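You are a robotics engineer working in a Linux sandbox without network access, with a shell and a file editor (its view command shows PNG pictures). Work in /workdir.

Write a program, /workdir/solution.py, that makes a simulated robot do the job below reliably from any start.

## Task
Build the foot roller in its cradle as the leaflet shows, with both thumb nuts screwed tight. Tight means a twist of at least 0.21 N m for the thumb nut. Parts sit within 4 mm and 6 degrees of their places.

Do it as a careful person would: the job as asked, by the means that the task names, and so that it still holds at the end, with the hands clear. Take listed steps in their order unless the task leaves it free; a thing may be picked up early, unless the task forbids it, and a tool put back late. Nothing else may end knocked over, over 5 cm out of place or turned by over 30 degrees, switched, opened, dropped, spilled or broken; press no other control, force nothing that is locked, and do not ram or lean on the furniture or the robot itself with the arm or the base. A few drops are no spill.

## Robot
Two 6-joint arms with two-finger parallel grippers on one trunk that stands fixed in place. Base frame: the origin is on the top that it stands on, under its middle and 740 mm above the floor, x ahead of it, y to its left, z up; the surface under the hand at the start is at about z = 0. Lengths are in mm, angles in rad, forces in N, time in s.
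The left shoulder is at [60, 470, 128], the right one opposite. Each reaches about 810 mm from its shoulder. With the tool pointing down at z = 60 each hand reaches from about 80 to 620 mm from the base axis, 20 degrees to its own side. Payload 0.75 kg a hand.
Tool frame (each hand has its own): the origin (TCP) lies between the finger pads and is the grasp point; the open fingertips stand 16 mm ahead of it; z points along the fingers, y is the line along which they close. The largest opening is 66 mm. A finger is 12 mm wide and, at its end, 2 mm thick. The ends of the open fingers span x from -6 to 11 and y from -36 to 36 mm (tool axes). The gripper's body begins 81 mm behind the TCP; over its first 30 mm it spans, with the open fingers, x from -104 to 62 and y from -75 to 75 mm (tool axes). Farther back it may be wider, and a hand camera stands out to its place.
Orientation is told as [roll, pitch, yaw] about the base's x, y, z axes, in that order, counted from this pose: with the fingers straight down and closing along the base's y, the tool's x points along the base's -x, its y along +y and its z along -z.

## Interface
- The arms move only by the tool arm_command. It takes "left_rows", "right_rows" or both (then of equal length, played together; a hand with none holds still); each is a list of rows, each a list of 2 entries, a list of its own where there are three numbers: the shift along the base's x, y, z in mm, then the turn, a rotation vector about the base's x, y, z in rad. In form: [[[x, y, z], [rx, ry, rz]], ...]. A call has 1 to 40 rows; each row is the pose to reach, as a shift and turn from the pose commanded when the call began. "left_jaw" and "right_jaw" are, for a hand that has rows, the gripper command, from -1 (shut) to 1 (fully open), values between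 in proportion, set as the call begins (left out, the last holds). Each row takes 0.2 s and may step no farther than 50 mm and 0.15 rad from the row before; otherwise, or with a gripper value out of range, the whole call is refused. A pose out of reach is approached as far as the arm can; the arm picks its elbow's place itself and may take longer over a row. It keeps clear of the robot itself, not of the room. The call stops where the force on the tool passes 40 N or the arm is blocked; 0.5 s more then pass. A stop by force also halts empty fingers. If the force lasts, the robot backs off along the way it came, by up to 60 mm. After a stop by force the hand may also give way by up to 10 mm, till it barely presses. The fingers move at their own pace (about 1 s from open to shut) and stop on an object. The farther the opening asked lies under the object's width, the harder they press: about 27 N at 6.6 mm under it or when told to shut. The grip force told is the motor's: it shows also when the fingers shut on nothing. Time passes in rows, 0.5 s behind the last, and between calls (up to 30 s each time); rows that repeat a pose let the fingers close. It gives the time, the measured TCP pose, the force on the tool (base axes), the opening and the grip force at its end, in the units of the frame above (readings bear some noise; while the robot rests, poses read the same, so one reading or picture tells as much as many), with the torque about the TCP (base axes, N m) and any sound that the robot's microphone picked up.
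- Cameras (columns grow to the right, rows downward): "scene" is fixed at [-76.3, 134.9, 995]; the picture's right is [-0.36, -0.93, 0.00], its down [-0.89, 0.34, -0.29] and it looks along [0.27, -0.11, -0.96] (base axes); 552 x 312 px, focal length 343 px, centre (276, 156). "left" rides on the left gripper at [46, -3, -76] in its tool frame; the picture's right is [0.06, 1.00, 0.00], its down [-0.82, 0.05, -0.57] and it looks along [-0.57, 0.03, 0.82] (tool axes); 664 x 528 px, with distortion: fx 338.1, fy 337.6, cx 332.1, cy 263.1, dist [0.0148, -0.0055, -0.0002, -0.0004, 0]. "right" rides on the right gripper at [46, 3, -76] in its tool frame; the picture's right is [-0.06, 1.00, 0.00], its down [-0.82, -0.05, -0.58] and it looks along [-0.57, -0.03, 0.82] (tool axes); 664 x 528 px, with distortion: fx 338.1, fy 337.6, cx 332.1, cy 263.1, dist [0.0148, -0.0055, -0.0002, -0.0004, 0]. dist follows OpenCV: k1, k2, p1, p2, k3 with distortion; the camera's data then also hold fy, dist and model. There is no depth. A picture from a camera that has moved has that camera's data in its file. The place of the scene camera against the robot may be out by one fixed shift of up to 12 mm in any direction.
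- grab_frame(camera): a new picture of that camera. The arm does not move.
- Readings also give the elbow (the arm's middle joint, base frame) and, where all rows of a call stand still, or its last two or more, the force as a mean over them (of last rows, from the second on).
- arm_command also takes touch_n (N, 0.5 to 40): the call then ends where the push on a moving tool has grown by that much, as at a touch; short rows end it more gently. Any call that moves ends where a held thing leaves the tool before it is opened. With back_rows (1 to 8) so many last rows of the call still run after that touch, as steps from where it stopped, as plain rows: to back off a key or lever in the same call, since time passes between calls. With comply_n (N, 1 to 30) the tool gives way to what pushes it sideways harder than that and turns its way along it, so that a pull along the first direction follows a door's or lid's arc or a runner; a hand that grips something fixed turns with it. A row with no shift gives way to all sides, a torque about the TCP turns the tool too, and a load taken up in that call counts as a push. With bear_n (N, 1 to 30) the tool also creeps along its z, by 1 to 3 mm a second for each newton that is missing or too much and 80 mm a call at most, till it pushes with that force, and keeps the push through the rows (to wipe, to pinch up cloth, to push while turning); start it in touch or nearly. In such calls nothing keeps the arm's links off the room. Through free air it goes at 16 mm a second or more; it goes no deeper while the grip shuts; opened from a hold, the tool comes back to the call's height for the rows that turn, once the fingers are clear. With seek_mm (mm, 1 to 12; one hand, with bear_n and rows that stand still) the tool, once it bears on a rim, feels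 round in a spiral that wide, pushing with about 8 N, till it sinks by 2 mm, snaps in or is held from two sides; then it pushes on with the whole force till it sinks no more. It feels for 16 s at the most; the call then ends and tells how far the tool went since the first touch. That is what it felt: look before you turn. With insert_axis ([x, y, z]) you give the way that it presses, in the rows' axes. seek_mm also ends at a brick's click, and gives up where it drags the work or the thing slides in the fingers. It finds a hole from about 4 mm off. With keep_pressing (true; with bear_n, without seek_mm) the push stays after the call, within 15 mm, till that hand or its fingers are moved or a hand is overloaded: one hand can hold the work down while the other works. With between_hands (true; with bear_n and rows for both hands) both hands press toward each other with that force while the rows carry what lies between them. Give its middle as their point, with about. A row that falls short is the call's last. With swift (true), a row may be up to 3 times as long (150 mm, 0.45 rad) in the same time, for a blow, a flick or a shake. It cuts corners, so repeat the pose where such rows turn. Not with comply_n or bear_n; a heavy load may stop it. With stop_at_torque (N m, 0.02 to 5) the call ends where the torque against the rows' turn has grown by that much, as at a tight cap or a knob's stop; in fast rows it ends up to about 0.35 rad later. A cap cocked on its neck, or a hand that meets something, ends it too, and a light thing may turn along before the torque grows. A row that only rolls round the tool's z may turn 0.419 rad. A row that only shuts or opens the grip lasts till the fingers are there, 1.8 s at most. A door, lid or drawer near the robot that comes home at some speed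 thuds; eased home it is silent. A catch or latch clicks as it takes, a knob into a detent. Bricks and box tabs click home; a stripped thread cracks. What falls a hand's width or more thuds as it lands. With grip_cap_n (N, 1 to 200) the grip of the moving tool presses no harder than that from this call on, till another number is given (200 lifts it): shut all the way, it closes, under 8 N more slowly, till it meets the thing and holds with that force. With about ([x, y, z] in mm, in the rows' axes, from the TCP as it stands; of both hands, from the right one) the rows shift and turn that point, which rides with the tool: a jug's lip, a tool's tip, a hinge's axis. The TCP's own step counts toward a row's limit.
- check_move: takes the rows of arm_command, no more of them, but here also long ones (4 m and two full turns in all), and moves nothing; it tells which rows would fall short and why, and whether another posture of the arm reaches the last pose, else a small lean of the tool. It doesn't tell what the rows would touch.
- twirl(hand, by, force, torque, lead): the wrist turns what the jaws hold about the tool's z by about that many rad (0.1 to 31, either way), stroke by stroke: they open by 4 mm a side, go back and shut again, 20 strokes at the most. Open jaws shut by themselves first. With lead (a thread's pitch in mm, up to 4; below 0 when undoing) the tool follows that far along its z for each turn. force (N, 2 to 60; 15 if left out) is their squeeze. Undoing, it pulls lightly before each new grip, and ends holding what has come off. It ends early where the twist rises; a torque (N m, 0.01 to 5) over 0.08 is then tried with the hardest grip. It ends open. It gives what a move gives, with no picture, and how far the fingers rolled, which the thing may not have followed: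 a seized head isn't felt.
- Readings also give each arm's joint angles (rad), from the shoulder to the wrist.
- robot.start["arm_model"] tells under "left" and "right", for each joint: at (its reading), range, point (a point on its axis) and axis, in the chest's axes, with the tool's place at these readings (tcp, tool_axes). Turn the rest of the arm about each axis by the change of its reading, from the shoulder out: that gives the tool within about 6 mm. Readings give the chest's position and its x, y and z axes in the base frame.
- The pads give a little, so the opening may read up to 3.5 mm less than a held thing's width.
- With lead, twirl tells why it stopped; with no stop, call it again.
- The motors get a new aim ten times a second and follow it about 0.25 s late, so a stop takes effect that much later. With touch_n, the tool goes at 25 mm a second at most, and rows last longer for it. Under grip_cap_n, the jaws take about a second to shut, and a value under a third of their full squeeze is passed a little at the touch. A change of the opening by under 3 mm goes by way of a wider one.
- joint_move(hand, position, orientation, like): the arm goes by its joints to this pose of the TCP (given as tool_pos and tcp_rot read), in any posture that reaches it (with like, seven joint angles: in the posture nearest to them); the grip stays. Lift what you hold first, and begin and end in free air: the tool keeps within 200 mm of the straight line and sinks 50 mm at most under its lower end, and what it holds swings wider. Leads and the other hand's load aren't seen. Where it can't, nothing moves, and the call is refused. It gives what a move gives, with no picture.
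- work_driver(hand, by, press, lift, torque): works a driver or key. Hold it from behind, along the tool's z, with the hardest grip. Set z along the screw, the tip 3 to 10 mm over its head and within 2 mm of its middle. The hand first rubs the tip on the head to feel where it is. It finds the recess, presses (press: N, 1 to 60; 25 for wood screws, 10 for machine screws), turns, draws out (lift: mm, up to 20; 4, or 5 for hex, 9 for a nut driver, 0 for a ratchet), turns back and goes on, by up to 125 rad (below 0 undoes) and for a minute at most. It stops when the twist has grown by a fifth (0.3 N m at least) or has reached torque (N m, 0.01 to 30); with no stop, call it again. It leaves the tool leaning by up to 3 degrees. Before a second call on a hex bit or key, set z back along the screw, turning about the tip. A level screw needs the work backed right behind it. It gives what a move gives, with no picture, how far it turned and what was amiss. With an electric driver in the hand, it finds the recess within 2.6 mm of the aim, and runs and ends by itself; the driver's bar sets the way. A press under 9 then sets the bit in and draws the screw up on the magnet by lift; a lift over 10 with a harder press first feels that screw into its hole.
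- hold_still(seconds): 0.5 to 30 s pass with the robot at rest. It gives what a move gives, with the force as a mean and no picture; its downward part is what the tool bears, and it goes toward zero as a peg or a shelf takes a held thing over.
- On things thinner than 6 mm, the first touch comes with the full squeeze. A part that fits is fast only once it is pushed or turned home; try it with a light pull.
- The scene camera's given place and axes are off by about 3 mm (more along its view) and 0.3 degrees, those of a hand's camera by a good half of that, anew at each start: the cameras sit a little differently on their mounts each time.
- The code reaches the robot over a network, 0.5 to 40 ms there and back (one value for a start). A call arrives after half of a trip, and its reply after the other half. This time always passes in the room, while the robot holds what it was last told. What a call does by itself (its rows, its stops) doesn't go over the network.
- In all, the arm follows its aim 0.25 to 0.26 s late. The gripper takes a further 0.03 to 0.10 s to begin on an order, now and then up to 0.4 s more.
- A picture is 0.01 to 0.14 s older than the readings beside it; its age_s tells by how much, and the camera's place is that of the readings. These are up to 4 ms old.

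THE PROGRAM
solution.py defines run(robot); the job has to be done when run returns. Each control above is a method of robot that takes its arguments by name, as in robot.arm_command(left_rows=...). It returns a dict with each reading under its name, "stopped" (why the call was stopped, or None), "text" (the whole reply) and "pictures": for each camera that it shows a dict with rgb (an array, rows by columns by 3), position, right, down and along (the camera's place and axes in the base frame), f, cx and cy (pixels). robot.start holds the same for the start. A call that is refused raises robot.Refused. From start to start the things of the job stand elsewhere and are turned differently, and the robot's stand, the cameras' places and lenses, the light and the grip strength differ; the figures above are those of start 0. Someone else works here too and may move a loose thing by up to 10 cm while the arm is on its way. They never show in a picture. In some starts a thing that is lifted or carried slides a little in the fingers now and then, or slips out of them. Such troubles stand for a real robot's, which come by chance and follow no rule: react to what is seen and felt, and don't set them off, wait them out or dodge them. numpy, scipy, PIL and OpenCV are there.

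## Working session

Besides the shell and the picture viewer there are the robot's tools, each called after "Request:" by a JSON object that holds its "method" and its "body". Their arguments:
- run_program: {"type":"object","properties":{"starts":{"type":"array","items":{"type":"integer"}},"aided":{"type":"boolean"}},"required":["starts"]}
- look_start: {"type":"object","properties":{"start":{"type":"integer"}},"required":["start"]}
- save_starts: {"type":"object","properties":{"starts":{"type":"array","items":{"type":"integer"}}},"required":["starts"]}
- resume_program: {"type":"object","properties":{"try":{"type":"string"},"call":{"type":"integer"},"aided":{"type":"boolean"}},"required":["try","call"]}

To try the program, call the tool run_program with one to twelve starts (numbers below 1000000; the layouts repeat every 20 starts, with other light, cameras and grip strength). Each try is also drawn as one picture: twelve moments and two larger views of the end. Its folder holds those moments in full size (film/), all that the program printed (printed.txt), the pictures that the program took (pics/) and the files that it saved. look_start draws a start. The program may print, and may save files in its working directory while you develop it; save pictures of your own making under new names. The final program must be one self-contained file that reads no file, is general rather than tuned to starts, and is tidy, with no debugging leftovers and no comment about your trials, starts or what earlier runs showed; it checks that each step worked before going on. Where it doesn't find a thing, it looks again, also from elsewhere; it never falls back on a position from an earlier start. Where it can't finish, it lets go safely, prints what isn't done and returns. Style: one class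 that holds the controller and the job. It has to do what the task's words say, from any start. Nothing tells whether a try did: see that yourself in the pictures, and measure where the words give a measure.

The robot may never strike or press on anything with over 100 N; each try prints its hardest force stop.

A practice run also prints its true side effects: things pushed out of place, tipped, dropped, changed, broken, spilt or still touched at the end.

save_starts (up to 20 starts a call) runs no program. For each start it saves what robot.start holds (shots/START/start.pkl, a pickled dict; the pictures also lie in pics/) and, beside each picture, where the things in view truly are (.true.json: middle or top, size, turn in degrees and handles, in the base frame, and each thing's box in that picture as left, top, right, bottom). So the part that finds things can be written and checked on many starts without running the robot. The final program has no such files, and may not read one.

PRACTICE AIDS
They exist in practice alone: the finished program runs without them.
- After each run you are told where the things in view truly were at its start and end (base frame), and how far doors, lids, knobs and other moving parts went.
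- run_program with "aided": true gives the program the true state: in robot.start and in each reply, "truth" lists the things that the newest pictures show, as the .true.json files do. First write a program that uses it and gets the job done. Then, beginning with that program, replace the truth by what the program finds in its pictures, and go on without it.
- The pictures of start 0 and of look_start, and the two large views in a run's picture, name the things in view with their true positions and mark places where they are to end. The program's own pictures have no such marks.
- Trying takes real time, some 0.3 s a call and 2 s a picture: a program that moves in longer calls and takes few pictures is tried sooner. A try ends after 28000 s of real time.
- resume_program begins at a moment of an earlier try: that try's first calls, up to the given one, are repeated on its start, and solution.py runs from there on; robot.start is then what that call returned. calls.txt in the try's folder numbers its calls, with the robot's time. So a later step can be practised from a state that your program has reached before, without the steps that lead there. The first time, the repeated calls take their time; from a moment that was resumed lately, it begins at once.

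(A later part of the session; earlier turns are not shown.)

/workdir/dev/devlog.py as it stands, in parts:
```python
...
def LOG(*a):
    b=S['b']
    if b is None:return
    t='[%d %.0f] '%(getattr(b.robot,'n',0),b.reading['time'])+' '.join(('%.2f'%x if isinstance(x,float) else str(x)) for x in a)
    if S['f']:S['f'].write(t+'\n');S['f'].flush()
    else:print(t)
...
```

```bash
cd /workdir && cat dev/src/g_job.py; cat dev/devlog.py dev/rec.py dev/res.py dev/ed.py
```

```text
    # ---- Screwing a nut down

    def twist(self, hand):
        return self.reading[hand + "_ft_torque"][2]

    def grip_nut(self, hand, squeeze):
        self.set_jaws(hand, 0, grip_cap_n=squeeze)
        if abs(self.opening(hand) - 2 * RADIUS["nut"]) > 5:
            raise RuntimeError("the nut is not on its stud")

    def wind_back(self, hand, goal, angle):
        """Opens, turns the wrist back with the fingertips clear of the cheek, and centres anew."""
        pads = GRIP["nut"][0]
        self.set_jaws(hand, 52, grip_cap_n=200)
        for share in (0.2, 0.8):
            low = goal[2, 3] - apply(self.tool(hand), pads)[2] + max(self.preload(hand), 0)
            if abs(low) > 1:
                self.command(hand, [shifted(self.aim[hand], np.clip(low, -2, 8) * UP)])
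            self.roll(hand, -share * angle)
        self.steer(hand, pose(pads), goal, 0.8)

    def tighten(self, hand, drag):
        """Turns a snug nut on in small steps till it is tight or the pads slip over its knurl.

        Gives the twist reached, less the wrist's own drag.
        """
        self.grip_nut(hand, 200)
        twists, reached = [0.0, 0.0], []
        for _ in range(24):
            self.roll(hand, 0.025)
            twists.append(self.twist(hand) - drag)
            reached.append(np.mean(twists[-3:]))
            if reached[-1] > TIGHTEN_TO or reached[-1] < max(reached) - 0.07:
                break
        LOG('tighten',drag,np.array(twists[2:]),self.reading[hand+'_finger_force'],TRUTH('nut',self.tool(hand)[:3,3]))#DEV
        return max(reached)

    def screw_down(self, hand, seat):
        """Runs the nut down stroke by stroke till the twist rises, then tightens it."""
        drags, snug, tries = [0.09], False, 0
        for _ in range(24):
            if snug:
                twist = self.tighten(hand, np.median(drags))
                if twist > max(TIGHTEN_TO - 0.02 * tries, TIGHT + 0.03):
                    return
                snug = twist > 0.07
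                tries += snug
            else:
                self.grip_nut(hand, 18)
                snug = self.roll(hand, ROLL_RANGE - self.read_joints(hand)[5], 0.2,
                                 stop_at_torque=0.08)
                drags += [] if snug else [self.twist(hand)]
                LOG('stroke',snug,self.twist(hand),self.opening(hand),(apply(self.tool(hand),GRIP['nut'][0])-seat[:3,3]).round(1),'%.1f'%self.preload(hand),(TRUTH('nut',seat[:3,3]) or [0])[1:],(TRUTH('frame',seat[:3,3]) or [0]*3)[2])#DEV
            wrist = self.read_joints(hand)[5]
            self.wind_back(hand, shifted(seat, max(17, 22 - len(drags)) * UP),
                           np.pi * (wrist > 2.0) if snug else wrist + ROLL_RANGE)
        raise RuntimeError("the nut does not get tight")

    def back_to_nut(self, place):
        """Brings the open fingers round the nut that was left on its stud, if it is still there."""
        hand, tool = self.on_stud.hand, self.on_stud.tool
        if not self.inspect(hand, "nut", place + 3 * UP, tolerance=7.0):
            self.on_stud, self.last_seen["nut"] = None, tool[:3, 3]
            return
        self.travel(hand, shifted(tool, 30 * UP), 52)
        self.move(hand, shifted(tool, 7 * UP), step=8)
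        self.touch_down(hand, tool, GRIP["nut"][0])

    def fit_nut(self, place):
        if self.on_stud:
            self.back_to_nut(place)
        if not self.on_stud:
            plan = self.fetch("nut", place)
            seat = self.lower_in(plan, place) @ pose(place)
            self.on_stud = SimpleNamespace(hand=plan.hand, tool=self.tool(plan.hand), seat=seat)
            CHECKPOINT('on stud')#DEV
        hand = self.on_stud.hand
        self.held[hand] = None
        self.command(hand, [shifted(self.aim[hand], np.clip(self.preload(hand) - 4, 0, 30) * UP)])
        self.look(hand)#DEV
        self.screw_down(hand, self.on_stud.seat)
        return hand

    # ---- Checking the work

    def shows_seated(self, view, kind, place, tolerance):
        """Whether a picture shows a part at its place."""
        frame = fit_outline([view], self.assembly_outline, self.frame,
                            (1.5, 1.5, 0.5, 0.003, 0.003, 0.005), (6, 4, 3)).pose
        seat = frame @ pose(place)
        if kind == "bead":
            facing = 5 * unit((view.camera[:3, 3] - seat[:3, 3]) * (1, 1, 0))
            heights = np.r_[np.linspace(8, HEIGHT[kind] - 6, 10), HEIGHT[kind] + np.arange(7, 12)]
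            colours = sample(view.colour, project(view, view.camera,
                                                  seat[:3, 3] + facing + heights[:, None] * UP))
            dark = unlikeness(colours, COLOUR["bead"]) < unlikeness(colours, COLOUR["axle"])
            LOG('seated? bead',place,dark*1)#DEV
            return dark[:10].mean() > 0.6 and dark[10:].mean() < 0.5
        others = [(part.kind, part.place) for part in self.built if norm(part.place - place) > 1]
        others += [("post", (x, 0, 0)) for x in (-POST_AT, POST_AT)]
        rods = sum((part_rods(other, frame @ pose(at), 0) for other, at in others), [])
        fit = fit_outline([view], part_outline(kind), seat, (0.7, 0.7, 1.5, 0.005, 0.005, 0.002),
                          (8, 5, 3), rods, slack=1.5)
        LOG('seated?',kind,place,fit.count,fit.share,gap(seat,fit.pose)[:3])#DEV
        return fit.count > 15 and fit.share > 0.48 and norm(gap(seat, fit.pose)[:3]) < tolerance

    def inspect(self, hand, kind, place, tolerance=4.0):
        """Looks, from several sides if need be, whether a part sits at its place."""
        point = apply(self.frame, place if kind == "nut" else (place[0] / 2, 0, 70))
        for angle in CHECK_VIEWS:
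            view = self.view_from(hand, point, *angle)
            if view:SHOW('check',view,(self.assembly_outline,self.frame,()))#DEV
            if view and self.shows_seated(view, kind, place, tolerance):
                return True
        return False

    # ---- Keeping track of the parts

    def known(self, kind):
        return [part for part in self.loose if part.kind == kind]

    def forget(self, part):
        self.loose = [other for other in self.loose if other is not part]
        self.last_seen[part.kind] = middle(part)

    def missing(self, kind):
        """How many parts of a kind are neither built in nor known to lie somewhere."""
        return (sum(step[0] == kind for step in STEPS)
                - sum(part.kind == kind for part in self.loose + self.built))

    def note_parts(self, views, kinds):
        """Takes what these pictures show into the list of loose parts."""
        for kind in kinds:
            for part in self.find_parts(views, kind):
                same = [old for old in self.known(kind) if norm(middle(old) - middle(part)) < 26]
                if part.score > 0.15 or (not same and self.missing(kind) > 0):
                    self.loose = [old for old in self.loose if not any(old is s for s in same)]
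                    self.loose.append(part)
        LOG('stock',[(p.kind[0],*p.pose[:2,3].round().astype(int).tolist(),round(p.score,1),round(tilt(p.pose))) for p in self.loose])#DEV

    def search_views(self, kind):
        """Sets of pictures: of where a part was last, of the frame's surroundings, of everything."""
        if kind in self.last_seen:
            yield self.views_of(self.last_seen.pop(kind) * (1, 1, 0), SEARCH_VIEWS)
        self.stand_back()
        yield [self.look("scene")]
        yield self.survey(SURVEY)
        for x in (90, -110):
            yield self.views_of(self.frame[:3, 3] + (x, 0, 0), SEARCH_VIEWS)
        self.stand_back()
        yield self.survey(WIDER_SURVEY)

    def search(self, kind):
        """Looks for the missing parts of a kind, in whatever pose they may have come to rest."""
        others = [other for other in KINDS[KINDS.index(kind):] if other != kind or kind == "axle"]
        examined = []
        for views in filter(None, self.search_views(kind)):
            if len(views) > 1:
                self.note_parts(views, others)
            for guess in self.strays(views, kind):
                if self.missing(kind) > 0 and all(norm(guess[:3, 3] - at) > 30 for at in examined):
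                    examined.append(guess[:3, 3])
                    self.examine(kind, guess[:3, 3])
            if self.missing(kind) <= 0:
                return

    def examine(self, kind, point):
        """Looks closely at a point of the table, and notes the part if there is one."""
        views = self.views_of(point, CLOSE_VIEWS)
        for guess in self.strays(views, kind) if views else ():
            if norm(guess[:3, 3] - point) < 80 and (part := self.fit_stray(views, kind, guess)):
                self.loose.append(part)
                return

    def take_stock(self):
        self.recover()
        views = self.survey(SURVEY)
        if not self.calibrate_on_frame(views):
            views += self.survey(WIDER_SURVEY)
            if not self.calibrate_on_frame(views):
                raise RuntimeError("the frame is not to be seen")
        self.find_leaflet(views)
        self.note_parts(views, KINDS)

    # ---- The job

    def boxed_in(self, part):
        """Whether what is built before its turn would leave no room to grip a part."""
        earlier = [placed_balls(self.frame @ pose(place), part_balls(kind)) for kind, place in STEPS
                   if KINDS.index(kind) <= KINDS.index(part.kind)][:-1]
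        for hand in HANDS:
            balls = np.concatenate([self.obstacles(hand, self.loose, other_hand=False)] + earlier)
            if any(self.table_grip(hand, part.kind, part.pose, lean, balls, 8)
                   for lean in TABLE_LEANS):
                return False
        return True

    def make_room(self):
        """Moves parts out of the narrow places that the growing roller would shut off."""
        for part in list(self.loose):
            if part.kind != "axle" and tilt(part.pose) < 0.2 and self.boxed_in(part):
                place = [place for kind, place in STEPS if kind == part.kind][-1]
                LOG('BOXED',part.kind,part.pose[:2,3])#DEV
                if plan := self.plan_relay([part], np.array(place)):
                    self.pick(plan)
                    self.set_down(plan.hand, plan.spot, plan.put)

    def fetch(self, kind, place):
        """Gets a part into a hand that can fit it, by way of the table if need be."""
        for hand in HANDS:
            if self.held[hand]:
                self.put_back(hand)
        if self.missing(kind) > 0 and (kind in self.last_seen or not self.known(kind)):
            self.search(kind)
        for _ in range(6):
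            parts = self.known(kind)
            fallen = [part for part in parts if tilt(part.pose) > 0.4]
            plan = (self.best_plan(fallen, place) or self.plan_relay(fallen, place)
                    or self.best_plan(parts, place) or self.plan_relay(parts, place))
            if not plan:
                for part in parts:
                    self.forget(part)
                break
            self.pick(plan)
            if plan.spot is None:
                return plan
            self.set_down(plan.hand, plan.spot, plan.put)
        raise LookupError(f"no {kind} is found within reach")

    def put_back(self, hand):
        plan = self.held[hand].plan
        self.set_down(hand, plan.at, plan.pick)

    def slip_on(self, kind, place):
        """Puts a part on; one that leaves the fingers right over its place may still be on."""
        plan = self.fetch(kind, place)
        try:
            self.lower_in(plan, place)
        except RuntimeError:
            miss = self.held_pose(plan.hand)[:3, 3] - apply(self.frame, place)
            if self.holds(plan.hand) or norm(miss[:2]) > 8:
                raise
        return plan.hand

    def fit_part(self, kind, place):
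        hand = self.fit_nut(place) if kind == "nut" else self.slip_on(kind, place)
        self.let_go(hand, 190)
        self.recover()
        part = SimpleNamespace(kind=kind, place=place, pose=self.frame @ pose(place))
        self.built.append(part)
        self.last_seen.pop(kind, None)
        if not self.inspect(hand, kind, place):
            self.built.pop()
            self.last_seen[kind] = middle(part)
            raise RuntimeError(f"the {kind} is not seen at its place")
        self.on_stud = None

    def recover(self):
        """Brings the hands into free air, and notes what has left the fingers."""
        for hand in HANDS:
            if self.held[hand] and not self.holds(hand):
                self.last_seen[self.held[hand].kind] = self.held_pose(hand)[:3, 3]
                self.held[hand] = None
            if self.held[hand]:
                self.rise(hand, 195)
            elif self.tool(hand)[2, 3] < 175:
                self.let_go(hand, 190)
            if hand in self.unsure:
                self.regain_aim(hand)

    def persist(self, action, *arguments):
        """Does something, and does it anew after each setback, within reason."""
        patience, trouble = 8, None
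        while patience > 0:
            try:
                if trouble:
                    self.recover()
                return action(*arguments)
            except (RuntimeError, LookupError, self.robot.Refused) as setback:
                LOG('SETBACK',repr(setback))#DEV
                if type(setback) in (KeyError,IndexError):raise#DEV
                trouble = setback
                patience -= 3 if isinstance(setback, LookupError) else 1
        raise RuntimeError(trouble)

    def stand_back(self):
        for hand in HANDS:
            if self.held[hand]:
                self.put_back(hand)
        for hand in sorted(HANDS, key=lambda hand: abs(self.tool(hand)[1, 3])):
            self.park(hand)

    def build(self):
        try:
            self.persist(self.take_stock)
            CHECKPOINT('stock')#DEV
            self.persist(self.make_room)
            for kind, place in STEPS:
                self.persist(self.fit_part, kind, np.array(place, float))
                CHECKPOINT(kind)#DEV
            print("The foot roller is built and both thumb nuts are tight.")
        except RuntimeError as trouble:
            left = ", ".join(kind for kind, _ in STEPS[len(self.built):])
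            print(f"Not done ({trouble}). Still to be fitted: {left}.")
        try:
            self.persist(self.recover)
            self.persist(self.stand_back)
        except RuntimeError as trouble:
            print(f"The hands could not be drawn back ({trouble}).")


def run(robot):
    FootRollerBuilder(robot).build()
import numpy as np, cv2, pickle, os, time
np.set_printoptions(suppress=True,precision=2,linewidth=200,legacy='1.25')
S={'b':None,'f':None,'k':0,'show':True}
NAMES={'axle':'axle','roller':'ribbed roller','bead':'fluted bead','nut':'thumb nut','cheek':'upper cheek','frame':'roller frame','holder':'axle holder'}
def attach(b,path='log.txt'):
    S['b']=b;S['f']=open(path,'w') if path else None
def LOG(*a):
    b=S['b']
    if b is None:return
    t='[%d %.0f] '%(getattr(b.robot,'n',0),b.reading['time'])+' '.join(('%.2f'%x if isinstance(x,float) else str(x)) for x in a)
    if S['f']:S['f'].write(t+'\n');S['f'].flush()
    else:print(t)
def TRUTH(kind,near):
    b=S['b'];T=getattr(b.robot,'truth',None) if b else None
    if not T:return None
    c=[t for t in T if t['name']==NAMES[kind]]
    if not c:return None
    t=min(c,key=lambda t:np.linalg.norm(np.array(t['centre'][:2]+t['foot_top_z'][:1])-np.asarray(near)[:3]))
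    return (t['centre'],t['yaw'],t['tilt'],t['foot_top_z'])
def SHOW(name,view,*items):
    """items: (outline, pose, rods)"""
    if S['b'] is None or not S['show']:return
    import core
    im=np.ascontiguousarray((view.light**(1/2.2)*255).astype(np.uint8)[...,::-1])
    im=cv2.resize(im,None,fx=2,fy=2,interpolation=cv2.INTER_CUBIC)
    cols=[(0,255,0),(255,255,0),(255,0,255),(0,255,255)]
    for k,(outline,T,rods) in enumerate(items):
        eye=view.camera[:3,3]
        e=outline(core.apply(np.linalg.inv(T),eye));e[:,0]=core.apply(T,e[:,0]);e=core.unhidden(eye,e,rods)
        for p in core.project(view,view.camera,e[:,0]):
            cv2.circle(im,tuple(int(round(v)) for v in p*2+.5),1,cols[k%4],-1)
    cv2.imwrite('v%04d_%s.jpg'%(S['b'].robot.n,name),im[::-1,::-1],[1,88])
def CHECKPOINT(tag):
    b=S['b']
    if b is None:return
    d={k:v for k,v in b.__dict__.items() if k not in('robot','reading')}
    pickle.dump(d,open('state_%d.pkl'%b.robot.n,'wb'));LOG('CHECKPOINT',tag)
"""dev: record / replay proxy"""
import pickle,time,cv2,numpy as np
def pack(r):
    r=dict(r)
    r['pictures']={k:dict(p,rgb=cv2.imencode('.png',np.asarray(p['rgb']))[1]) for k,p in r.get('pictures',{}).items()}
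    return r
def unpack(r):
    r=dict(r)
    r['pictures']={k:dict(p,rgb=cv2.imdecode(p['rgb'],1)) for k,p in r.get('pictures',{}).items()}
    return r
class Rec:
    def __init__(s,robot):
        s.r=robot;s.start=robot.start;s.Refused=robot.Refused;s.f=open('rec.pkl','wb');s.n=0;s.truth=robot.start.get('truth')
        pickle.dump(('start',{},pack(robot.start)),s.f)
    def __getattr__(s,name):
        def call(**k):
            s.n+=1
            r=getattr(s.r,name)(**k);pickle.dump((name,k,pack(r)),s.f);s.f.flush();s.truth=r.get('truth');return r
        return call
def load(run):
    o=[]
    with open(f'/workdir/runs/{run}/rec.pkl','rb') as f:
        while 1:
            try:o.append(pickle.load(f))
            except Exception:return o
class Replay:
    class Refused(Exception):pass
    def __init__(s,run):
        s.log=load(run);s.start=unpack(s.log[0][2]);s.n=0;s.truth=s.start.get('truth')
    def __getattr__(s,name):
        def call(**k):
            s.n+=1
            if s.n>=len(s.log):raise EOFError
            n,kk,r=s.log[s.n]
            assert n==name,(s.n,n,name)
            s.truth=r.get('truth');return unpack(r)
        return call
import glob,pickle
from core import *
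from rec import *
import devlog
def resume(robot,run,call):
    log=load(run)
    class R: start=unpack(log[0][2])
    b=FootRollerBuilder(R)
    n0=max(n for n in (int(p.split('_')[-1][:-4]) for p in glob.glob(f'/workdir/runs/{run}/state_*.pkl')) if n<=call)
    b.__dict__.update(pickle.load(open(f'/workdir/runs/{run}/state_{n0}.pkl','rb')))
    for name,k,r in log[n0+1:call+1]:
        for h in HANDS:
            if h+'_rows' in k:
                b.reading=r;b.aim[h]=b.unsagged(h) if r['stopped'] else nudged(b.aim[h],np.ravel(k[h+'_rows'][-1]))
    b.reading=[r for _,_,r in log[:call+1] if 'left_tool_pos' in r][-1]
    b.robot=Rec(robot);devlog.attach(b)
    return b
"""dev: edit helpers"""
import glob
def _find(a):
    hits=[p for p in sorted(glob.glob('/workdir/dev/src/*.py')) if a in open(p).read()]
    assert len(hits)==1 and open(hits[0]).read().count(a)==1,(a,hits)
    return hits[0],open(hits[0]).read()
def sub(a,b):
    p,s=_find(a);open(p,'w').write(s.replace(a,b))
def span(a,z,b):
    p,s=_find(a);i=s.index(a);j=s.index(z,i+1) if z else len(s);open(p,'w').write(s[:i]+b+s[j:])
```

```bash
cd /workdir && sed -i "s/if k not in('robot','reading')}/if k not in('robot','reading') and not callable(v)}/" dev/devlog.py && cat >> dev/drop.py <<'EOF'
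_run=run
def run(robot):
    import traceback
    try:_run(robot)
    except Exception as e:
        LOG('CRASH',traceback.format_exc());print('CRASH',repr(e))
EOF
rm -rf runs/015_*/rec.pkl; df -h /workdir | tail -1; cat dev/t32.py | head -30
```

```text
/dev/vda        252G  4.7G   77G   6% /
from t30lib import *
np.set_printoptions(suppress=True,precision=2,linewidth=220,legacy='1.25')
for s in (21,22,24,25,26,29,33,34,35,36,37,39):
    run=f'013_start{s}'
    n=int(re.findall(r'\[(\d+) \d+\] CHECKPOINT stock',open(f'/workdir/runs/{run}/log.txt').read())[0])
    st=pickle.load(open(f'/workdir/runs/{run}/state_{n}.pkl','rb'))
    with open(f'/workdir/runs/{run}/rec.pkl','rb') as f:
        T=[]
        for i in range(30):T+=pickle.load(f)[2].get('truth') or []
    t=[t for t in T if t['name']=='roller leaflet'][0];fr=[t for t in T if t['name']=='roller frame'][0]
    off=st['frame'][:2,3]-fr['centre'][:2]
    print(s,apply(st['leaflet'],(96.5,0,0))[:2]-t['centre'][:2]-off,round(np.degrees(heading(st['leaflet'][:,0]))-t['yaw']-90,1),[round(p.score,2) for p in st['loose'] if p.kind=='axle'])
b=resume(D,'013_start21',44);devlog.S['b']=None
part=[p for p in b.loose if p.kind=='bead' and p.pose[0,3]>500][0]
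print(part.pose[:3,3],apply(inv(b.leaflet),part.pose[:3,3]),b.shoulder)
balls=b.obstacles('right',[part],False)
for lean in (0,-.2,-.3,-.45,-.6,.4,.6):
    o=[]
    for yaw in np.arange(0,6.2,np.pi/8):
        tool=part.pose@grip_on('bead',yaw,lean)
        o.append('%3.0f%s'%(min(clearance(hand_boxes(57),shifted(tool,r*UP),balls) for r in (0,25,50,75)),' ' if b.reaches('right',tool) and b.reaches('right',shifted(tool,50*UP)) else 'x'))
    print(lean,*o)
```

Request:
{"method": "run_program", "body": {"starts": [21,2,3,4,5,6], "aided": true}}

```text
start 21: the program ran to its end; ended at 611 s after 429 calls; force stops 0; side effects: none; picture: runs/016_start21/film.png
truly, at the start (base frame, mm): upper cheek middle [125.0, -188.0, 7.0], turned -47.0 degrees; axle middle [386.0, 313.0, 69.0], turned -97.0 degrees; axle middle [380.0, 268.0, 69.0], turned -97.0 degrees; axle middle [374.0, 224.0, 69.0], turned -97.0 degrees; ribbed roller middle [147.0, 68.0, 25.0], turned -152.0 degrees; ribbed roller middle [163.0, 336.0, 25.0], turned 127.0 degrees; ribbed roller middle [228.0, 212.0, 25.0], turned 42.0 degrees; ribbed roller middle [352.0, 386.0, 25.0], turned 67.0 degrees; fluted bead middle [337.0, -362.0, 16.0], turned -61.0 degrees; fluted bead middle [530.0, -227.0, 16.0], turned 86.0 degrees; fluted bead middle [267.0, -382.0, 16.0], turned 121.0 degrees; thumb nut middle [411.0, -82.0, 11.0], turned -140.0 degrees; thumb nut middle [395.0, -150.0, 11.0], turned -105.0 degrees; roller frame middle [280.0, 30.0, 81.0], turned -90.0 degrees; axle holder middle [380.0, 268.0, 18.0], turned -97.0 degrees; roller leaflet middle [556.0, 28.0, 133.0], turned -90.0 degrees
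truly, at the end (base frame, mm): upper cheek middle [125.0, -188.0, 7.0], turned -47.0 degrees; axle middle [280.0, 77.0, 76.0], turned 150.0 degrees; axle middle [279.0, 31.0, 76.0], turned -99.0 degrees; axle middle [280.0, -15.0, 76.0], turned -97.0 degrees; ribbed roller middle [279.0, -15.0, 51.0], turned -136.0 degrees; ribbed roller middle [279.0, 77.0, 51.0], turned -76.0 degrees; ribbed roller middle [228.0, 212.0, 25.0], turned 42.0 degrees; ribbed roller middle [350.0, 389.0, 25.0], turned 65.0 degrees; fluted bead middle [530.0, -227.0, 16.0], turned 86.0 degrees; fluted bead middle [278.0, 31.0, 75.0], turned 130.0 degrees; thumb nut middle [280.0, 113.0, 156.0], turned -131.0 degrees; thumb nut middle [280.0, -53.0, 156.0], turned -56.0 degrees; roller frame middle [280.0, 30.0, 81.0], turned -90.0 degrees; axle holder middle [372.0, 272.0, 18.0], turned -98.0 degrees; roller leaflet middle [556.0, 28.0, 133.0], turned -90.0 degrees

start 2: the program ran to its end; ended at 1267 s after 939 calls; force stops 0; side effects: none; picture: runs/016_start2/film.png
truly, at the start (base frame, mm): upper cheek middle [445.0, -357.0, 7.0], turned 74.0 degrees; axle middle [449.0, 269.0, 69.0], turned -88.0 degrees; axle middle [451.0, 224.0, 69.0], turned -88.0 degrees; axle middle [453.0, 179.0, 69.0], turned -88.0 degrees; ribbed roller middle [458.0, 372.0, 25.0], turned 63.0 degrees; ribbed roller middle [184.0, 202.0, 25.0], turned 115.0 degrees; ribbed roller middle [603.0, 248.0, 25.0], turned -69.0 degrees; ribbed roller middle [320.0, 218.0, 25.0], turned 156.0 degrees; fluted bead middle [154.0, -208.0, 16.0], turned -160.0 degrees; fluted bead middle [204.0, -44.0, 16.0], turned -160.0 degrees; fluted bead middle [459.0, -111.0, 16.0],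 turned -150.0 degrees; thumb nut middle [310.0, -334.0, 11.0], turned -123.0 degrees; thumb nut middle [436.0, -8.0, 11.0], turned 126.0 degrees; roller frame middle [330.0, -20.0, 81.0], turned -90.0 degrees; axle holder middle [451.0, 224.0, 18.0], turned -88.0 degrees; roller leaflet middle [615.0, -62.0, 133.0], turned -92.0 degrees
truly, at the end (base frame, mm): upper cheek middle [445.0, -357.0, 7.0], turned 74.0 degrees; axle middle [480.0, 139.0, 6.0], turned 114.0 degrees; axle middle [330.0, -66.0, 76.0], turned -133.0 degrees; axle middle [331.0, -20.0, 76.0], turned -137.0 degrees; ribbed roller middle [458.0, 372.0, 25.0], turned 63.0 degrees; ribbed roller middle [184.0, 202.0, 25.0], turned 115.0 degrees; ribbed roller middle [331.0, -67.0, 51.0], turned -125.0 degrees; ribbed roller middle [320.0, 218.0, 25.0], turned 156.0 degrees; fluted bead middle [331.0, -19.0, 75.0], turned 29.0 degrees; fluted bead middle [204.0, -44.0, 16.0], turned -160.0 degrees; fluted bead middle [331.0, -21.0, 42.0], turned -106.0 degrees; thumb nut middle [-35.0, -634.0, 15.0], turned 101.0 degrees; thumb nut middle [436.0, -8.0, 11.0], turned 126.0 degrees; axle holder middle [446.0, 225.0, 18.0], turned -87.0 degrees; roller leaflet middle [615.0, -62.0, 133.0], turned -92.0 degrees; roller frame middle [330.0, -20.0, 81.0], turned -90.0 degrees
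FAILED axle no axle is found within reach
FAILED nut no nut is found within reach
FAILED nut no nut is found within reach

start 3: the program ran to its end; ended at 542 s after 435 calls; force stops 0; side effects: fr axle0 is still touched; picture: runs/016_start3/film.png
truly, at the start (base frame, mm): upper cheek middle [314.0, -298.0, 7.0], turned -87.0 degrees; axle middle [257.0, 224.0, 69.0], turned -108.0 degrees; axle middle [243.0, 181.0, 69.0], turned -108.0 degrees; axle middle [229.0, 138.0, 69.0], turned -108.0 degrees; ribbed roller middle [266.0, 23.0, 25.0], turned 90.0 degrees; ribbed roller middle [98.0, 106.0, 25.0], turned -99.0 degrees; ribbed roller middle [26.0, 249.0, 25.0], turned 84.0 degrees; ribbed roller middle [147.0, 234.0, 25.0], turned 55.0 degrees; fluted bead middle [287.0, -94.0, 16.0], turned 160.0 degrees; fluted bead middle [227.0, -372.0, 16.0], turned 150.0 degrees; fluted bead middle [234.0, -269.0, 16.0], turned 98.0 degrees; thumb nut middle [167.0, -303.0, 11.0], turned -23.0 degrees; thumb nut middle [226.0, -491.0, 11.0], turned -75.0 degrees; axle holder middle [243.0, 181.0, 18.0], turned -108.0 degrees; large dark block middle [197.0, 754.0, 10.0], turned -100.0 degrees; roller leaflet middle [463.0, -69.0, 133.0], turned -89.0 degrees
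truly, at the end (base frame, mm): upper cheek middle [314.0, -298.0, 7.0], turned -87.0 degrees; axle middle [303.0, 289.0, 227.0], turned 4.0 degrees; axle middle [241.0, 182.0, 69.0], turned -106.0 degrees; axle middle [228.0, 139.0, 69.0], turned -106.0 degrees; ribbed roller middle [266.0, 23.0, 25.0], turned 90.0 degrees; ribbed roller middle [98.0, 106.0, 25.0], turned -99.0 degrees; ribbed roller middle [26.0, 249.0, 25.0], turned 84.0 degrees; ribbed roller middle [147.0, 234.0, 25.0], turned 55.0 degrees; fluted bead middle [287.0, -94.0, 16.0], turned 160.0 degrees; fluted bead middle [227.0, -372.0, 16.0], turned 150.0 degrees; fluted bead middle [234.0, -269.0, 16.0], turned 98.0 degrees; thumb nut middle [167.0, -303.0, 11.0], turned -23.0 degrees; thumb nut middle [226.0, -491.0, 11.0], turned -75.0 degrees; axle holder middle [241.0, 182.0, 18.0], turned -106.0 degrees; roller leaflet middle [463.0, -69.0, 133.0], turned -89.0 degrees; roller frame middle [180.0, -70.0, 81.0], turned -90.0 degrees
FAILED axle something is in the way over the table
FAILED axle something is in the way over the table
FAILED axle something is in the way over the table
FAILED nut something is in the way over the table
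FAILED nut something is in the way over the table

start 4: the program ran to its end; ended at 820 s after 541 calls; force stops 1, the hardest at 58 N; side effects: none; picture: runs/016_start4/film.png
truly, at the start (base frame, mm): upper cheek middle [381.0, -119.0, 7.0], turned -78.0 degrees; axle middle [386.0, 376.0, 69.0], turned -122.0 degrees; axle middle [362.0, 338.0, 69.0], turned -122.0 degrees; axle middle [338.0, 300.0, 69.0], turned -122.0 degrees; ribbed roller middle [235.0, 419.0, 25.0], turned -30.0 degrees; ribbed roller middle [90.0, 265.0, 25.0], turned 173.0 degrees; ribbed roller middle [191.0, 187.0, 25.0], turned -171.0 degrees; ribbed roller middle [513.0, 395.0, 25.0], turned -74.0 degrees; fluted bead middle [201.0, 6.0, 16.0], turned -19.0 degrees; fluted bead middle [289.0, -208.0, 16.0], turned -118.0 degrees; fluted bead middle [254.0, -139.0, 16.0], turned 162.0 degrees; thumb nut middle [120.0, 130.0, 11.0], turned 9.0 degrees; thumb nut middle [286.0, -359.0, 11.0], turned -106.0 degrees; roller frame middle [280.0, 30.0, 81.0], turned -90.0 degrees; roller leaflet middle [541.0, -50.0, 133.0], turned -90.0 degrees; axle holder middle [362.0, 338.0, 18.0], turned -122.0 degrees
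truly, at the end (base frame, mm): upper cheek middle [381.0, -119.0, 7.0], turned -78.0 degrees; axle middle [280.0, -15.0, 76.0], turned 91.0 degrees; axle middle [282.0, 31.0, 76.0], turned 102.0 degrees; axle middle [280.0, 76.0, 76.0], turned -176.0 degrees; ribbed roller middle [235.0, 419.0, 25.0], turned -30.0 degrees; ribbed roller middle [90.0, 265.0, 25.0], turned 173.0 degrees; ribbed roller middle [281.0, -15.0, 51.0], turned 164.0 degrees; fluted bead middle [281.0, 30.0, 42.0], turned 60.0 degrees; fluted bead middle [282.0, 31.0, 75.0], turned 78.0 degrees; fluted bead middle [254.0, -139.0, 16.0], turned 162.0 degrees; thumb nut middle [280.0, 113.0, 156.0], turned -3.0 degrees; thumb nut middle [280.0, -53.0, 156.0], turned -166.0 degrees; roller frame middle [280.0, 30.0, 81.0], turned -90.0 degrees; axle holder middle [354.0, 342.0, 18.0], turned -121.0 degrees; roller leaflet middle [542.0, -50.0, 133.0], turned -90.0 degrees

start 5: the program ran to its end; ended at 766 s after 496 calls; force stops 1, the hardest at 59 N; side effects: none; picture: runs/016_start5/film.png
truly, at the start (base frame, mm): upper cheek middle [416.0, -297.0, 7.0], turned -167.0 degrees; axle middle [410.0, 311.0, 69.0], turned -96.0 degrees; axle middle [405.0, 266.0, 69.0], turned -96.0 degrees; axle middle [401.0, 221.0, 69.0], turned -96.0 degrees; ribbed roller middle [370.0, 109.0, 25.0], turned -180.0 degrees; ribbed roller middle [157.0, 220.0, 25.0], turned 115.0 degrees; ribbed roller middle [328.0, 218.0, 25.0], turned -72.0 degrees; ribbed roller middle [290.0, 397.0, 25.0], turned -150.0 degrees; fluted bead middle [359.0, -137.0, 16.0], turned -62.0 degrees; fluted bead middle [407.0, 22.0, 16.0], turned -23.0 degrees; fluted bead middle [21.0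, -179.0, 16.0], turned -34.0 degrees; thumb nut middle [172.0, -278.0, 11.0], turned -46.0 degrees; thumb nut middle [221.0, -216.0, 11.0], turned 0.0 degrees; roller frame middle [280.0, 30.0, 81.0], turned -90.0 degrees; axle holder middle [406.0, 266.0, 18.0], turned -96.0 degrees; roller leaflet middle [565.0, 59.0, 133.0], turned -87.0 degrees
truly, at the end (base frame, mm): upper cheek middle [416.0, -297.0, 7.0], turned -167.0 degrees; axle middle [278.0, 29.0, 76.0], turned -167.0 degrees; axle middle [389.0, 123.0, 6.0], turned 45.0 degrees; axle middle [279.0, -16.0, 76.0], turned -102.0 degrees; ribbed roller middle [369.0, 108.0, 25.0], turned -180.0 degrees; ribbed roller middle [279.0, -17.0, 51.0], turned 94.0 degrees; ribbed roller middle [328.0, 218.0, 25.0], turned -72.0 degrees; ribbed roller middle [290.0, 397.0, 25.0], turned -150.0 degrees; fluted bead middle [278.0, 29.0, 75.0], turned -46.0 degrees; fluted bead middle [279.0, 29.0, 42.0], turned -57.0 degrees; fluted bead middle [12.0, -167.0, 16.0], turned -44.0 degrees; thumb nut middle [280.0, 113.0, 156.0], turned -37.0 degrees; thumb nut middle [280.0, -53.0, 156.0], turned 17.0 degrees; roller frame middle [280.0, 30.0, 81.0], turned -90.0 degrees; axle holder middle [398.0, 270.0, 18.0], turned -96.0 degrees; roller leaflet middle [565.0, 59.0, 133.0], turned -87.0 degrees
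FAILED axle no axle is found within reach

start 6: the program ran to its end; ended at 968 s after 631 calls; force stops 0; side effects: none; picture: runs/016_start6/film.png
truly, at the start (base frame, mm): upper cheek middle [437.0, -430.0, 7.0], turned 31.0 degrees; axle middle [404.0, 297.0, 69.0], turned -80.0 degrees; axle middle [412.0, 253.0, 69.0], turned -80.0 degrees; axle middle [421.0, 208.0, 69.0], turned -80.0 degrees; ribbed roller middle [174.0, 101.0, 25.0], turned 146.0 degrees; ribbed roller middle [409.0, 128.0, 25.0], turned -162.0 degrees; ribbed roller middle [526.0, 343.0, 25.0], turned -106.0 degrees; ribbed roller middle [249.0, 281.0, 25.0], turned 26.0 degrees; fluted bead middle [443.0, -6.0, 16.0], turned -25.0 degrees; fluted bead middle [207.0, -401.0, 16.0], turned 133.0 degrees; fluted bead middle [433.0, -224.0, 16.0], turned 35.0 degrees; thumb nut middle [58.0, -110.0, 11.0], turned -136.0 degrees; thumb nut middle [314.0, -283.0, 11.0], turned -10.0 degrees; roller frame middle [330.0, -20.0, 81.0], turned -90.0 degrees; axle holder middle [412.0, 253.0, 18.0], turned -80.0 degrees; roller leaflet middle [603.0, -117.0, 133.0], turned -96.0 degrees
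truly, at the end (base frame, mm): upper cheek middle [437.0, -430.0, 7.0], turned 31.0 degrees; axle middle [330.0, -67.0, 76.0], turned -110.0 degrees; axle middle [329.0, 25.0, 76.0], turned 70.0 degrees; ribbed roller middle [330.0, -67.0, 51.0], turned 162.0 degrees; ribbed roller middle [329.0, 25.0, 51.0], turned 156.0 degrees; ribbed roller middle [526.0, 343.0, 25.0], turned -106.0 degrees; ribbed roller middle [198.0, -3.0, 25.0], turned 131.0 degrees; fluted bead middle [445.0, -7.0, 16.0], turned -25.0 degrees; fluted bead middle [330.0, -22.0, 75.0], turned -133.0 degrees; fluted bead middle [330.0, -21.0, 42.0], turned 93.0 degrees; thumb nut middle [108.0, -92.0, 11.0], turned -147.0 degrees; thumb nut middle [330.0, -103.0, 156.0], turned 49.0 degrees; roller leaflet middle [603.0, -117.0, 133.0], turned -96.0 degrees; roller frame middle [330.0, -20.0, 81.0], turned -90.0 degrees
FAILED nut the nut is not where it was
```

```bash
cd /workdir; for s in 21 2 3 ; do echo == $s; grep -E "DROPPED|SETBACK|FAILED|PLAN|STOPPED|stray |CHECKPOINT|BOXED|NOTE" runs/016_start$s/log.txt | cut -c1-190 | head -60; done
```

```text
== 21
[46 78] CHECKPOINT stock
[46 78] PLAN axle left tilt 0.00 lean 0.00 -0.00 False [368.25 224.77] False
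[66 116] CHECKPOINT axle
[66 116] PLAN axle left tilt 0.01 lean 0.01 0.00 False [373.94 269.36] False
[95 148] CHECKPOINT axle
[95 148] PLAN axle left tilt 0.00 lean 0.00 0.00 False [379.21 314.07] False
[105 157] DROPPED axle [366.8, 219.3, 266.0]
[105 162] STOPPED the held thing left the tool [361.23 223.42 266.81]
[105 162] SETBACK RuntimeError('the held thing left the tool')
[118 188] stray axle 274 0.90 tilt 90 [367.43 372.18   6.43] ([373.0, 372.0, 6.0], 123.0, 90, [-2.0, 15.0])
[118 188] PLAN axle left tilt 1.57 lean 0.69 0.77 False [315.1  338.02] False
[143 222] CHECKPOINT axle
[143 222] PLAN roller right tilt 0.00 lean 0.00 -0.00 False [142.63  66.83] False
[167 257] CHECKPOINT roller
[167 257] PLAN roller left tilt 0.00 lean 0.00 0.00 False [157.74 333.76] False
[181 272] DROPPED roller [236.7, 180.6, 223.0]
[181 277] STOPPED the held thing left the tool [231.85 185.97 223.24]
[181 277] SETBACK RuntimeError('the held thing left the tool')
[196 306] stray roller 230 0.86 tilt 90 [-43.16 242.76  18.14] ([-39.0, 243.0, 19.0], 92.0, 90, [-7.0, 44.0])
[196 306] PLAN roller left tilt 1.57 lean 0.99 0.55 False [-67.74 241.85] (array([140.,   0.]), 0.0)
[220 338] PLAN roller left tilt 0.00 lean 0.00 0.00 False [140.   0.] False
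[245 371] CHECKPOINT roller
[245 371] PLAN bead right tilt 0.00 lean 0.16 -0.16 False [ 335.19 -360.78] False
[270 406] CHECKPOINT bead
[270 406] PLAN bead right tilt 0.00 lean 0.16 -0.16 False [ 266.66 -381.49] False
[286 422] DROPPED bead [322.0, -58.6, 188.3]
[286 427] STOPPED the held thing left the tool [319.45 -57.17 189.25]
[286 427] SETBACK RuntimeError('the held thing left the tool')
[299 452] stray bead 231 0.76 tilt 0 [ 261.18 -171.83   16.23] ([264.0, -172.0, 16.0], 94.0, 180, [0.0, 33.0])
[299 452] PLAN bead right tilt 0.00 lean 0.16 -0.16 False [ 261.18 -171.83] False
[337 495] CHECKPOINT bead
[337 495] PLAN nut right tilt 0.00 lean 0.00 0.00 False [ 392.03 -148.66] False
[348 505] DROPPED nut [388.1, -141.7, 207.6]
[348 509] STOPPED the held thing left the tool [ 386.19 -139.91  208.61]
[348 509] SETBACK RuntimeError('the held thing left the tool')
[361 532] stray nut 150 0.96 tilt 0 [ 391.55 -148.63   10.37] ([394.0, -150.0, 11.0], -105.0, 0, [0.0, 21.0])
[361 532] PLAN nut right tilt 0.00 lean 0.00 -0.00 False [ 391.55 -148.63] False
[382 556] CHECKPOINT on stud
[386 559] CHECKPOINT nut
[386 559] PLAN nut right tilt 0.00 lean 0.00 -0.00 False [406.06 -80.36] (array([140.,   0.]), 0.0)
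[407 583] PLAN nut left tilt 0.00 lean 0.00 0.00 False [140.   0.] False
[425 608] CHECKPOINT on stud
[429 611] CHECKPOINT nut
== 2
[46 79] CHECKPOINT stock
[46 79] PLAN axle left tilt 0.01 lean 0.32 -0.31 False [447.4  272.52] False
[57 103] DROPPED axle [385.0, 34.2, 273.7]
[57 108] STOPPED the held thing left the tool [384.78  37.62 266.6 ]
[57 108] SETBACK RuntimeError('the held thing left the tool')
[64 119] PLAN axle left tilt 0.01 lean 0.33 -0.31 False [446.59 232.83] False
[86 150] CHECKPOINT axle
[86 150] PLAN axle left tilt 0.01 lean 0.16 -0.16 False [471.26 210.32] False
[90 156] SETBACK RuntimeError('the axle is not where it was')
[104 185] stray axle 272 0.84 tilt 90 [475.7  142.89   5.56] ([480.0, 139.0, 6.0], 114.0, 90, [-2.0, 15.0])
[104 185] PLAN axle left tilt 0.00 lean 0.16 -0.16 False [446.31 184.79] False
[126 220] CHECKPOINT axle
[126 220] SETBACK LookupError('no axle is found within reach')
[138 262] stray axle 269 0.85 tilt 90 [475.35 143.11   5.43] ([480.0, 139.0, 6.0], 114.0, 90, [-2.0, 15.0])
[138 262] SETBACK LookupError('no axle is found within reach')
[152 308] stray axle 270 0.85 tilt 90 [475.22 143.28   5.43] ([480.0, 139.0, 6.0], 114.0, 90, [-2.0, 15.0])
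[152 308] SETBACK LookupError('no axle is found within reach')
[152 308] FAILED axle no axle is found within reach
[154 328] PLAN roller left tilt 0.00 lean 0.40 -0.39 False [598.88 251.59] False
[185 367] CHECKPOINT roller
[185 367] PLAN bead right tilt 0.00 lean 0.08 -0.08 False [ 454.92 -105.35] False
[209 402] CHECKPOINT bead
[209 402] PLAN bead right tilt 0.00 lean 0.08 -0.08 False [ 149.65 -202.06] False
[220 413] DROPPED bead [271.7, -44.2, 185.3]
[220 418] STOPPED the held thing left the tool [266.62 -47.09 189.17]
[220 418] SETBACK RuntimeError('the held thing left the tool')
[233 442] stray bead 178 0.74 tilt 90 [ 171.7  -114.74   18.35] ([175.0, -116.0, 19.0], -80.0, 90, [-7.0, 44.0])
[233 442] PLAN bead right tilt 1.57 lean 0.89 0.63 False [ 187.98 -112.75] (array([200.,  60.]), 0.0)
[252 471] PLAN bead right tilt 0.00 lean 0.08 -0.08 False [200.  60.] False
[324 537] CHECKPOINT bead
[324 537] PLAN nut right tilt 0.00 lean 0.00 -0.00 False [ 306.08 -328.9 ] False
[338 550] DROPPED nut [339.3, -99.1, 196.3]
[338 554] STOPPED the held thing left the tool [ 333.41 -101.11  200.2 ]
[338 554] SETBACK RuntimeError('the held thing left the tool')
[352 582] stray nut 66 0.28 tilt 87 [503.27 151.39  16.5 ] ([436.0, -8.0, 11.0], 126.0, 0, [0.0, 21.0])
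[352 582] stray nut 59 0.27 tilt 90 [451.69 128.69  15.08] ([436.0, -8.0, 11.0], 126.0, 0, [0.0, 21.0])
[358 596] stray nut 53 0.25 tilt 92 [494.72 155.9   19.08] ([436.0, -8.0, 11.0], 126.0, 0, [0.0, 21.0])
[358 596] stray nut 62 0.24 tilt 111 [445.97 130.73  12.57] ([436.0, -8.0, 11.0], 126.0, 0, [0.0, 21.0])
[364 610] stray nut 53 0.20 tilt 97 [449.01 129.    18.53] ([436.0, -8.0, 11.0], 126.0, 0, [0.0, 21.0])
[364 610] stray nut 52 0.26 tilt 89 [472.95 146.42  19.72] ([436.0, -8.0, 11.0], 126.0, 0, [0.0, 21.0])
[434 684] PLAN nut right tilt 0.00 lean 0.16 -0.16 False [431.92  -2.1 ] (array([200.,  60.]), 0.0)
[436 685] SETBACK RuntimeError('the nut is not where it was')
[486 725] stray nut 51 0.25 tilt 90 [498.01 158.73  14.98] ([436.0, -8.0, 11.0], 126.0, 0, [0.0, 21.0])
[486 725] stray nut 60 0.26 tilt 80 [448.52 127.77  14.28] ([436.0, -8.0, 11.0], 126.0, 0, [0.0, 21.0])
[493 740] stray nut 41 0.29 tilt 84 [440.97 123.82  13.18] ([436.0, -8.0, 11.0], 126.0, 0, [0.0, 21.0])
[493 740] stray nut 53 0.24 tilt 90 [506.45 162.49  14.98] ([436.0, -8.0, 11.0], 126.0, 0, [0.0, 21.0])
[534 788] SETBACK LookupError('no nut is found within reach')
[578 826] stray nut 50 0.23 tilt 87 [502.73 152.66  19.68] ([436.0, -8.0, 11.0], 126.0, 0, [0.0, 21.0])
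[578 826] stray nut 66 0.25 tilt 111 [445.11 131.16  13.85] ([436.0, -8.0, 11.0], 126.0, 0, [0.0, 21.0])
[585 842] stray nut 46 0.27 tilt 91 [445.31 128.77  15.32] ([436.0, -8.0, 11.0], 126.0, 0, [0.0, 21.0])
[585 842] stray nut 63 0.27 tilt 82 [507.44 156.65  23.08] ([436.0, -8.0, 11.0], 126.0, 0, [0.0, 21.0])
[633 901] stray nut 56 0.24 tilt 79 [499.49 152.15  19.98] ([436.0, -8.0, 11.0], 126.0, 0, [0.0, 21.0])
[633 901] stray nut 50 0.23 tilt 90 [442.   133.51  14.96] ([436.0, -8.0, 11.0], 126.0, 0, [0.0, 21.0])
[633 901] SETBACK LookupError('no nut is found within reach')
[633 901] FAILED nut no nut is found within reach
[679 946] stray nut 43 0.23 tilt 90 [502.7  161.38  15.02] ([436.0, -8.0, 11.0], 126.0, 0, [0.0, 21.0])
[679 946] stray nut 64 0.28 tilt 81 [448.41 128.04  15.2 ] ([436.0, -8.0, 11.0], 126.0, 0, [0.0, 21.0])
[686 962] stray nut 43 0.21 tilt 90 [451.26 129.58  14.99] ([436.0, -8.0, 11.0], 126.0, 0, [0.0, 21.0])
[686 962] stray nut 62 0.25 tilt 86 [503.53 152.02  15.83] ([436.0, -8.0, 11.0], 126.0, 0, [0.0, 21.0])
[734 1021] stray nut 65 0.28 tilt 81 [501.17 150.67  14.36] ([436.0, -8.0, 11.0], 126.0, 0, [0.0, 21.0])
== 3
[46 80] CHECKPOINT stock
[46 80] PLAN axle left tilt 0.01 lean 0.33 -0.31 False [255.17 221.38] False
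[60 107] DROPPED axle [265.8, 166.3, 242.4]
[60 111] STOPPED the held thing left the tool [260.61 163.6  244.  ]
[60 111] SETBACK RuntimeError('the held thing left the tool')
[73 137] stray axle 236 0.85 tilt 112 [280.5  288.64  25.78] ([241.0, 182.0, 69.0], -106.0, 0, [6.0, 131.0])
[73 137] PLAN axle left tilt 1.96 lean 0.78 0.93 False [255.88 236.38] False
[145 195] SETBACK RuntimeError('the axle does not go in')
[154 207] SETBACK RuntimeError('something is in the way over the table')
[162 216] SETBACK RuntimeError('something is in the way over the table')
[169 225] SETBACK RuntimeError('something is in the way over the table')
[176 233] SETBACK RuntimeError('something is in the way over the table')
[184 243] SETBACK RuntimeError('something is in the way over the table')
[191 251] SETBACK RuntimeError('something is in the way over the table')
[191 251] FAILED axle something is in the way over the table
[198 260] SETBACK RuntimeError('something is in the way over the table')
[205 268] SETBACK RuntimeError('something is in the way over the table')
[212 277] SETBACK RuntimeError('something is in the way over the table')
[219 286] SETBACK RuntimeError('something is in the way over the table')
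[226 294] SETBACK RuntimeError('something is in the way over the table')
[233 303] SETBACK RuntimeError('something is in the way over the table')
[240 311] SETBACK RuntimeError('something is in the way over the table')
[247 320] SETBACK RuntimeError('something is in the way over the table')
[247 320] FAILED axle something is in the way over the table
[254 328] SETBACK RuntimeError('something is in the way over the table')
[262 338] SETBACK RuntimeError('something is in the way over the table')
[270 347] SETBACK RuntimeError('something is in the way over the table')
[278 356] SETBACK RuntimeError('something is in the way over the table')
[286 366] SETBACK RuntimeError('something is in the way over the table')
[293 374] SETBACK RuntimeError('something is in the way over the table')
[301 384] SETBACK RuntimeError('something is in the way over the table')
[308 392] SETBACK RuntimeError('something is in the way over the table')
[308 392] FAILED axle something is in the way over the table
[315 401] SETBACK RuntimeError('something is in the way over the table')
[322 409] SETBACK RuntimeError('something is in the way over the table')
[329 418] SETBACK RuntimeError('something is in the way over the table')
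[338 428] SETBACK RuntimeError('something is in the way over the table')
[347 438] SETBACK RuntimeError('something is in the way over the table')
[356 448] SETBACK RuntimeError('something is in the way over the table')
[363 457] SETBACK RuntimeError('something is in the way over the table')
[371 466] SETBACK RuntimeError('something is in the way over the table')
[371 466] FAILED nut something is in the way over the table
[378 475] SETBACK RuntimeError('something is in the way over the table')
[385 483] SETBACK RuntimeError('something is in the way over the table')
[394 493] SETBACK RuntimeError('something is in the way over the table')
[402 502] SETBACK RuntimeError('something is in the way over the table')
[409 511] SETBACK RuntimeError('something is in the way over the table')
[418 521] SETBACK RuntimeError('something is in the way over the table')
[426 530] SETBACK RuntimeError('something is in the way over the table')
[434 540] SETBACK RuntimeError('something is in the way over the table')
[434 540] FAILED nut something is in the way over the table
```

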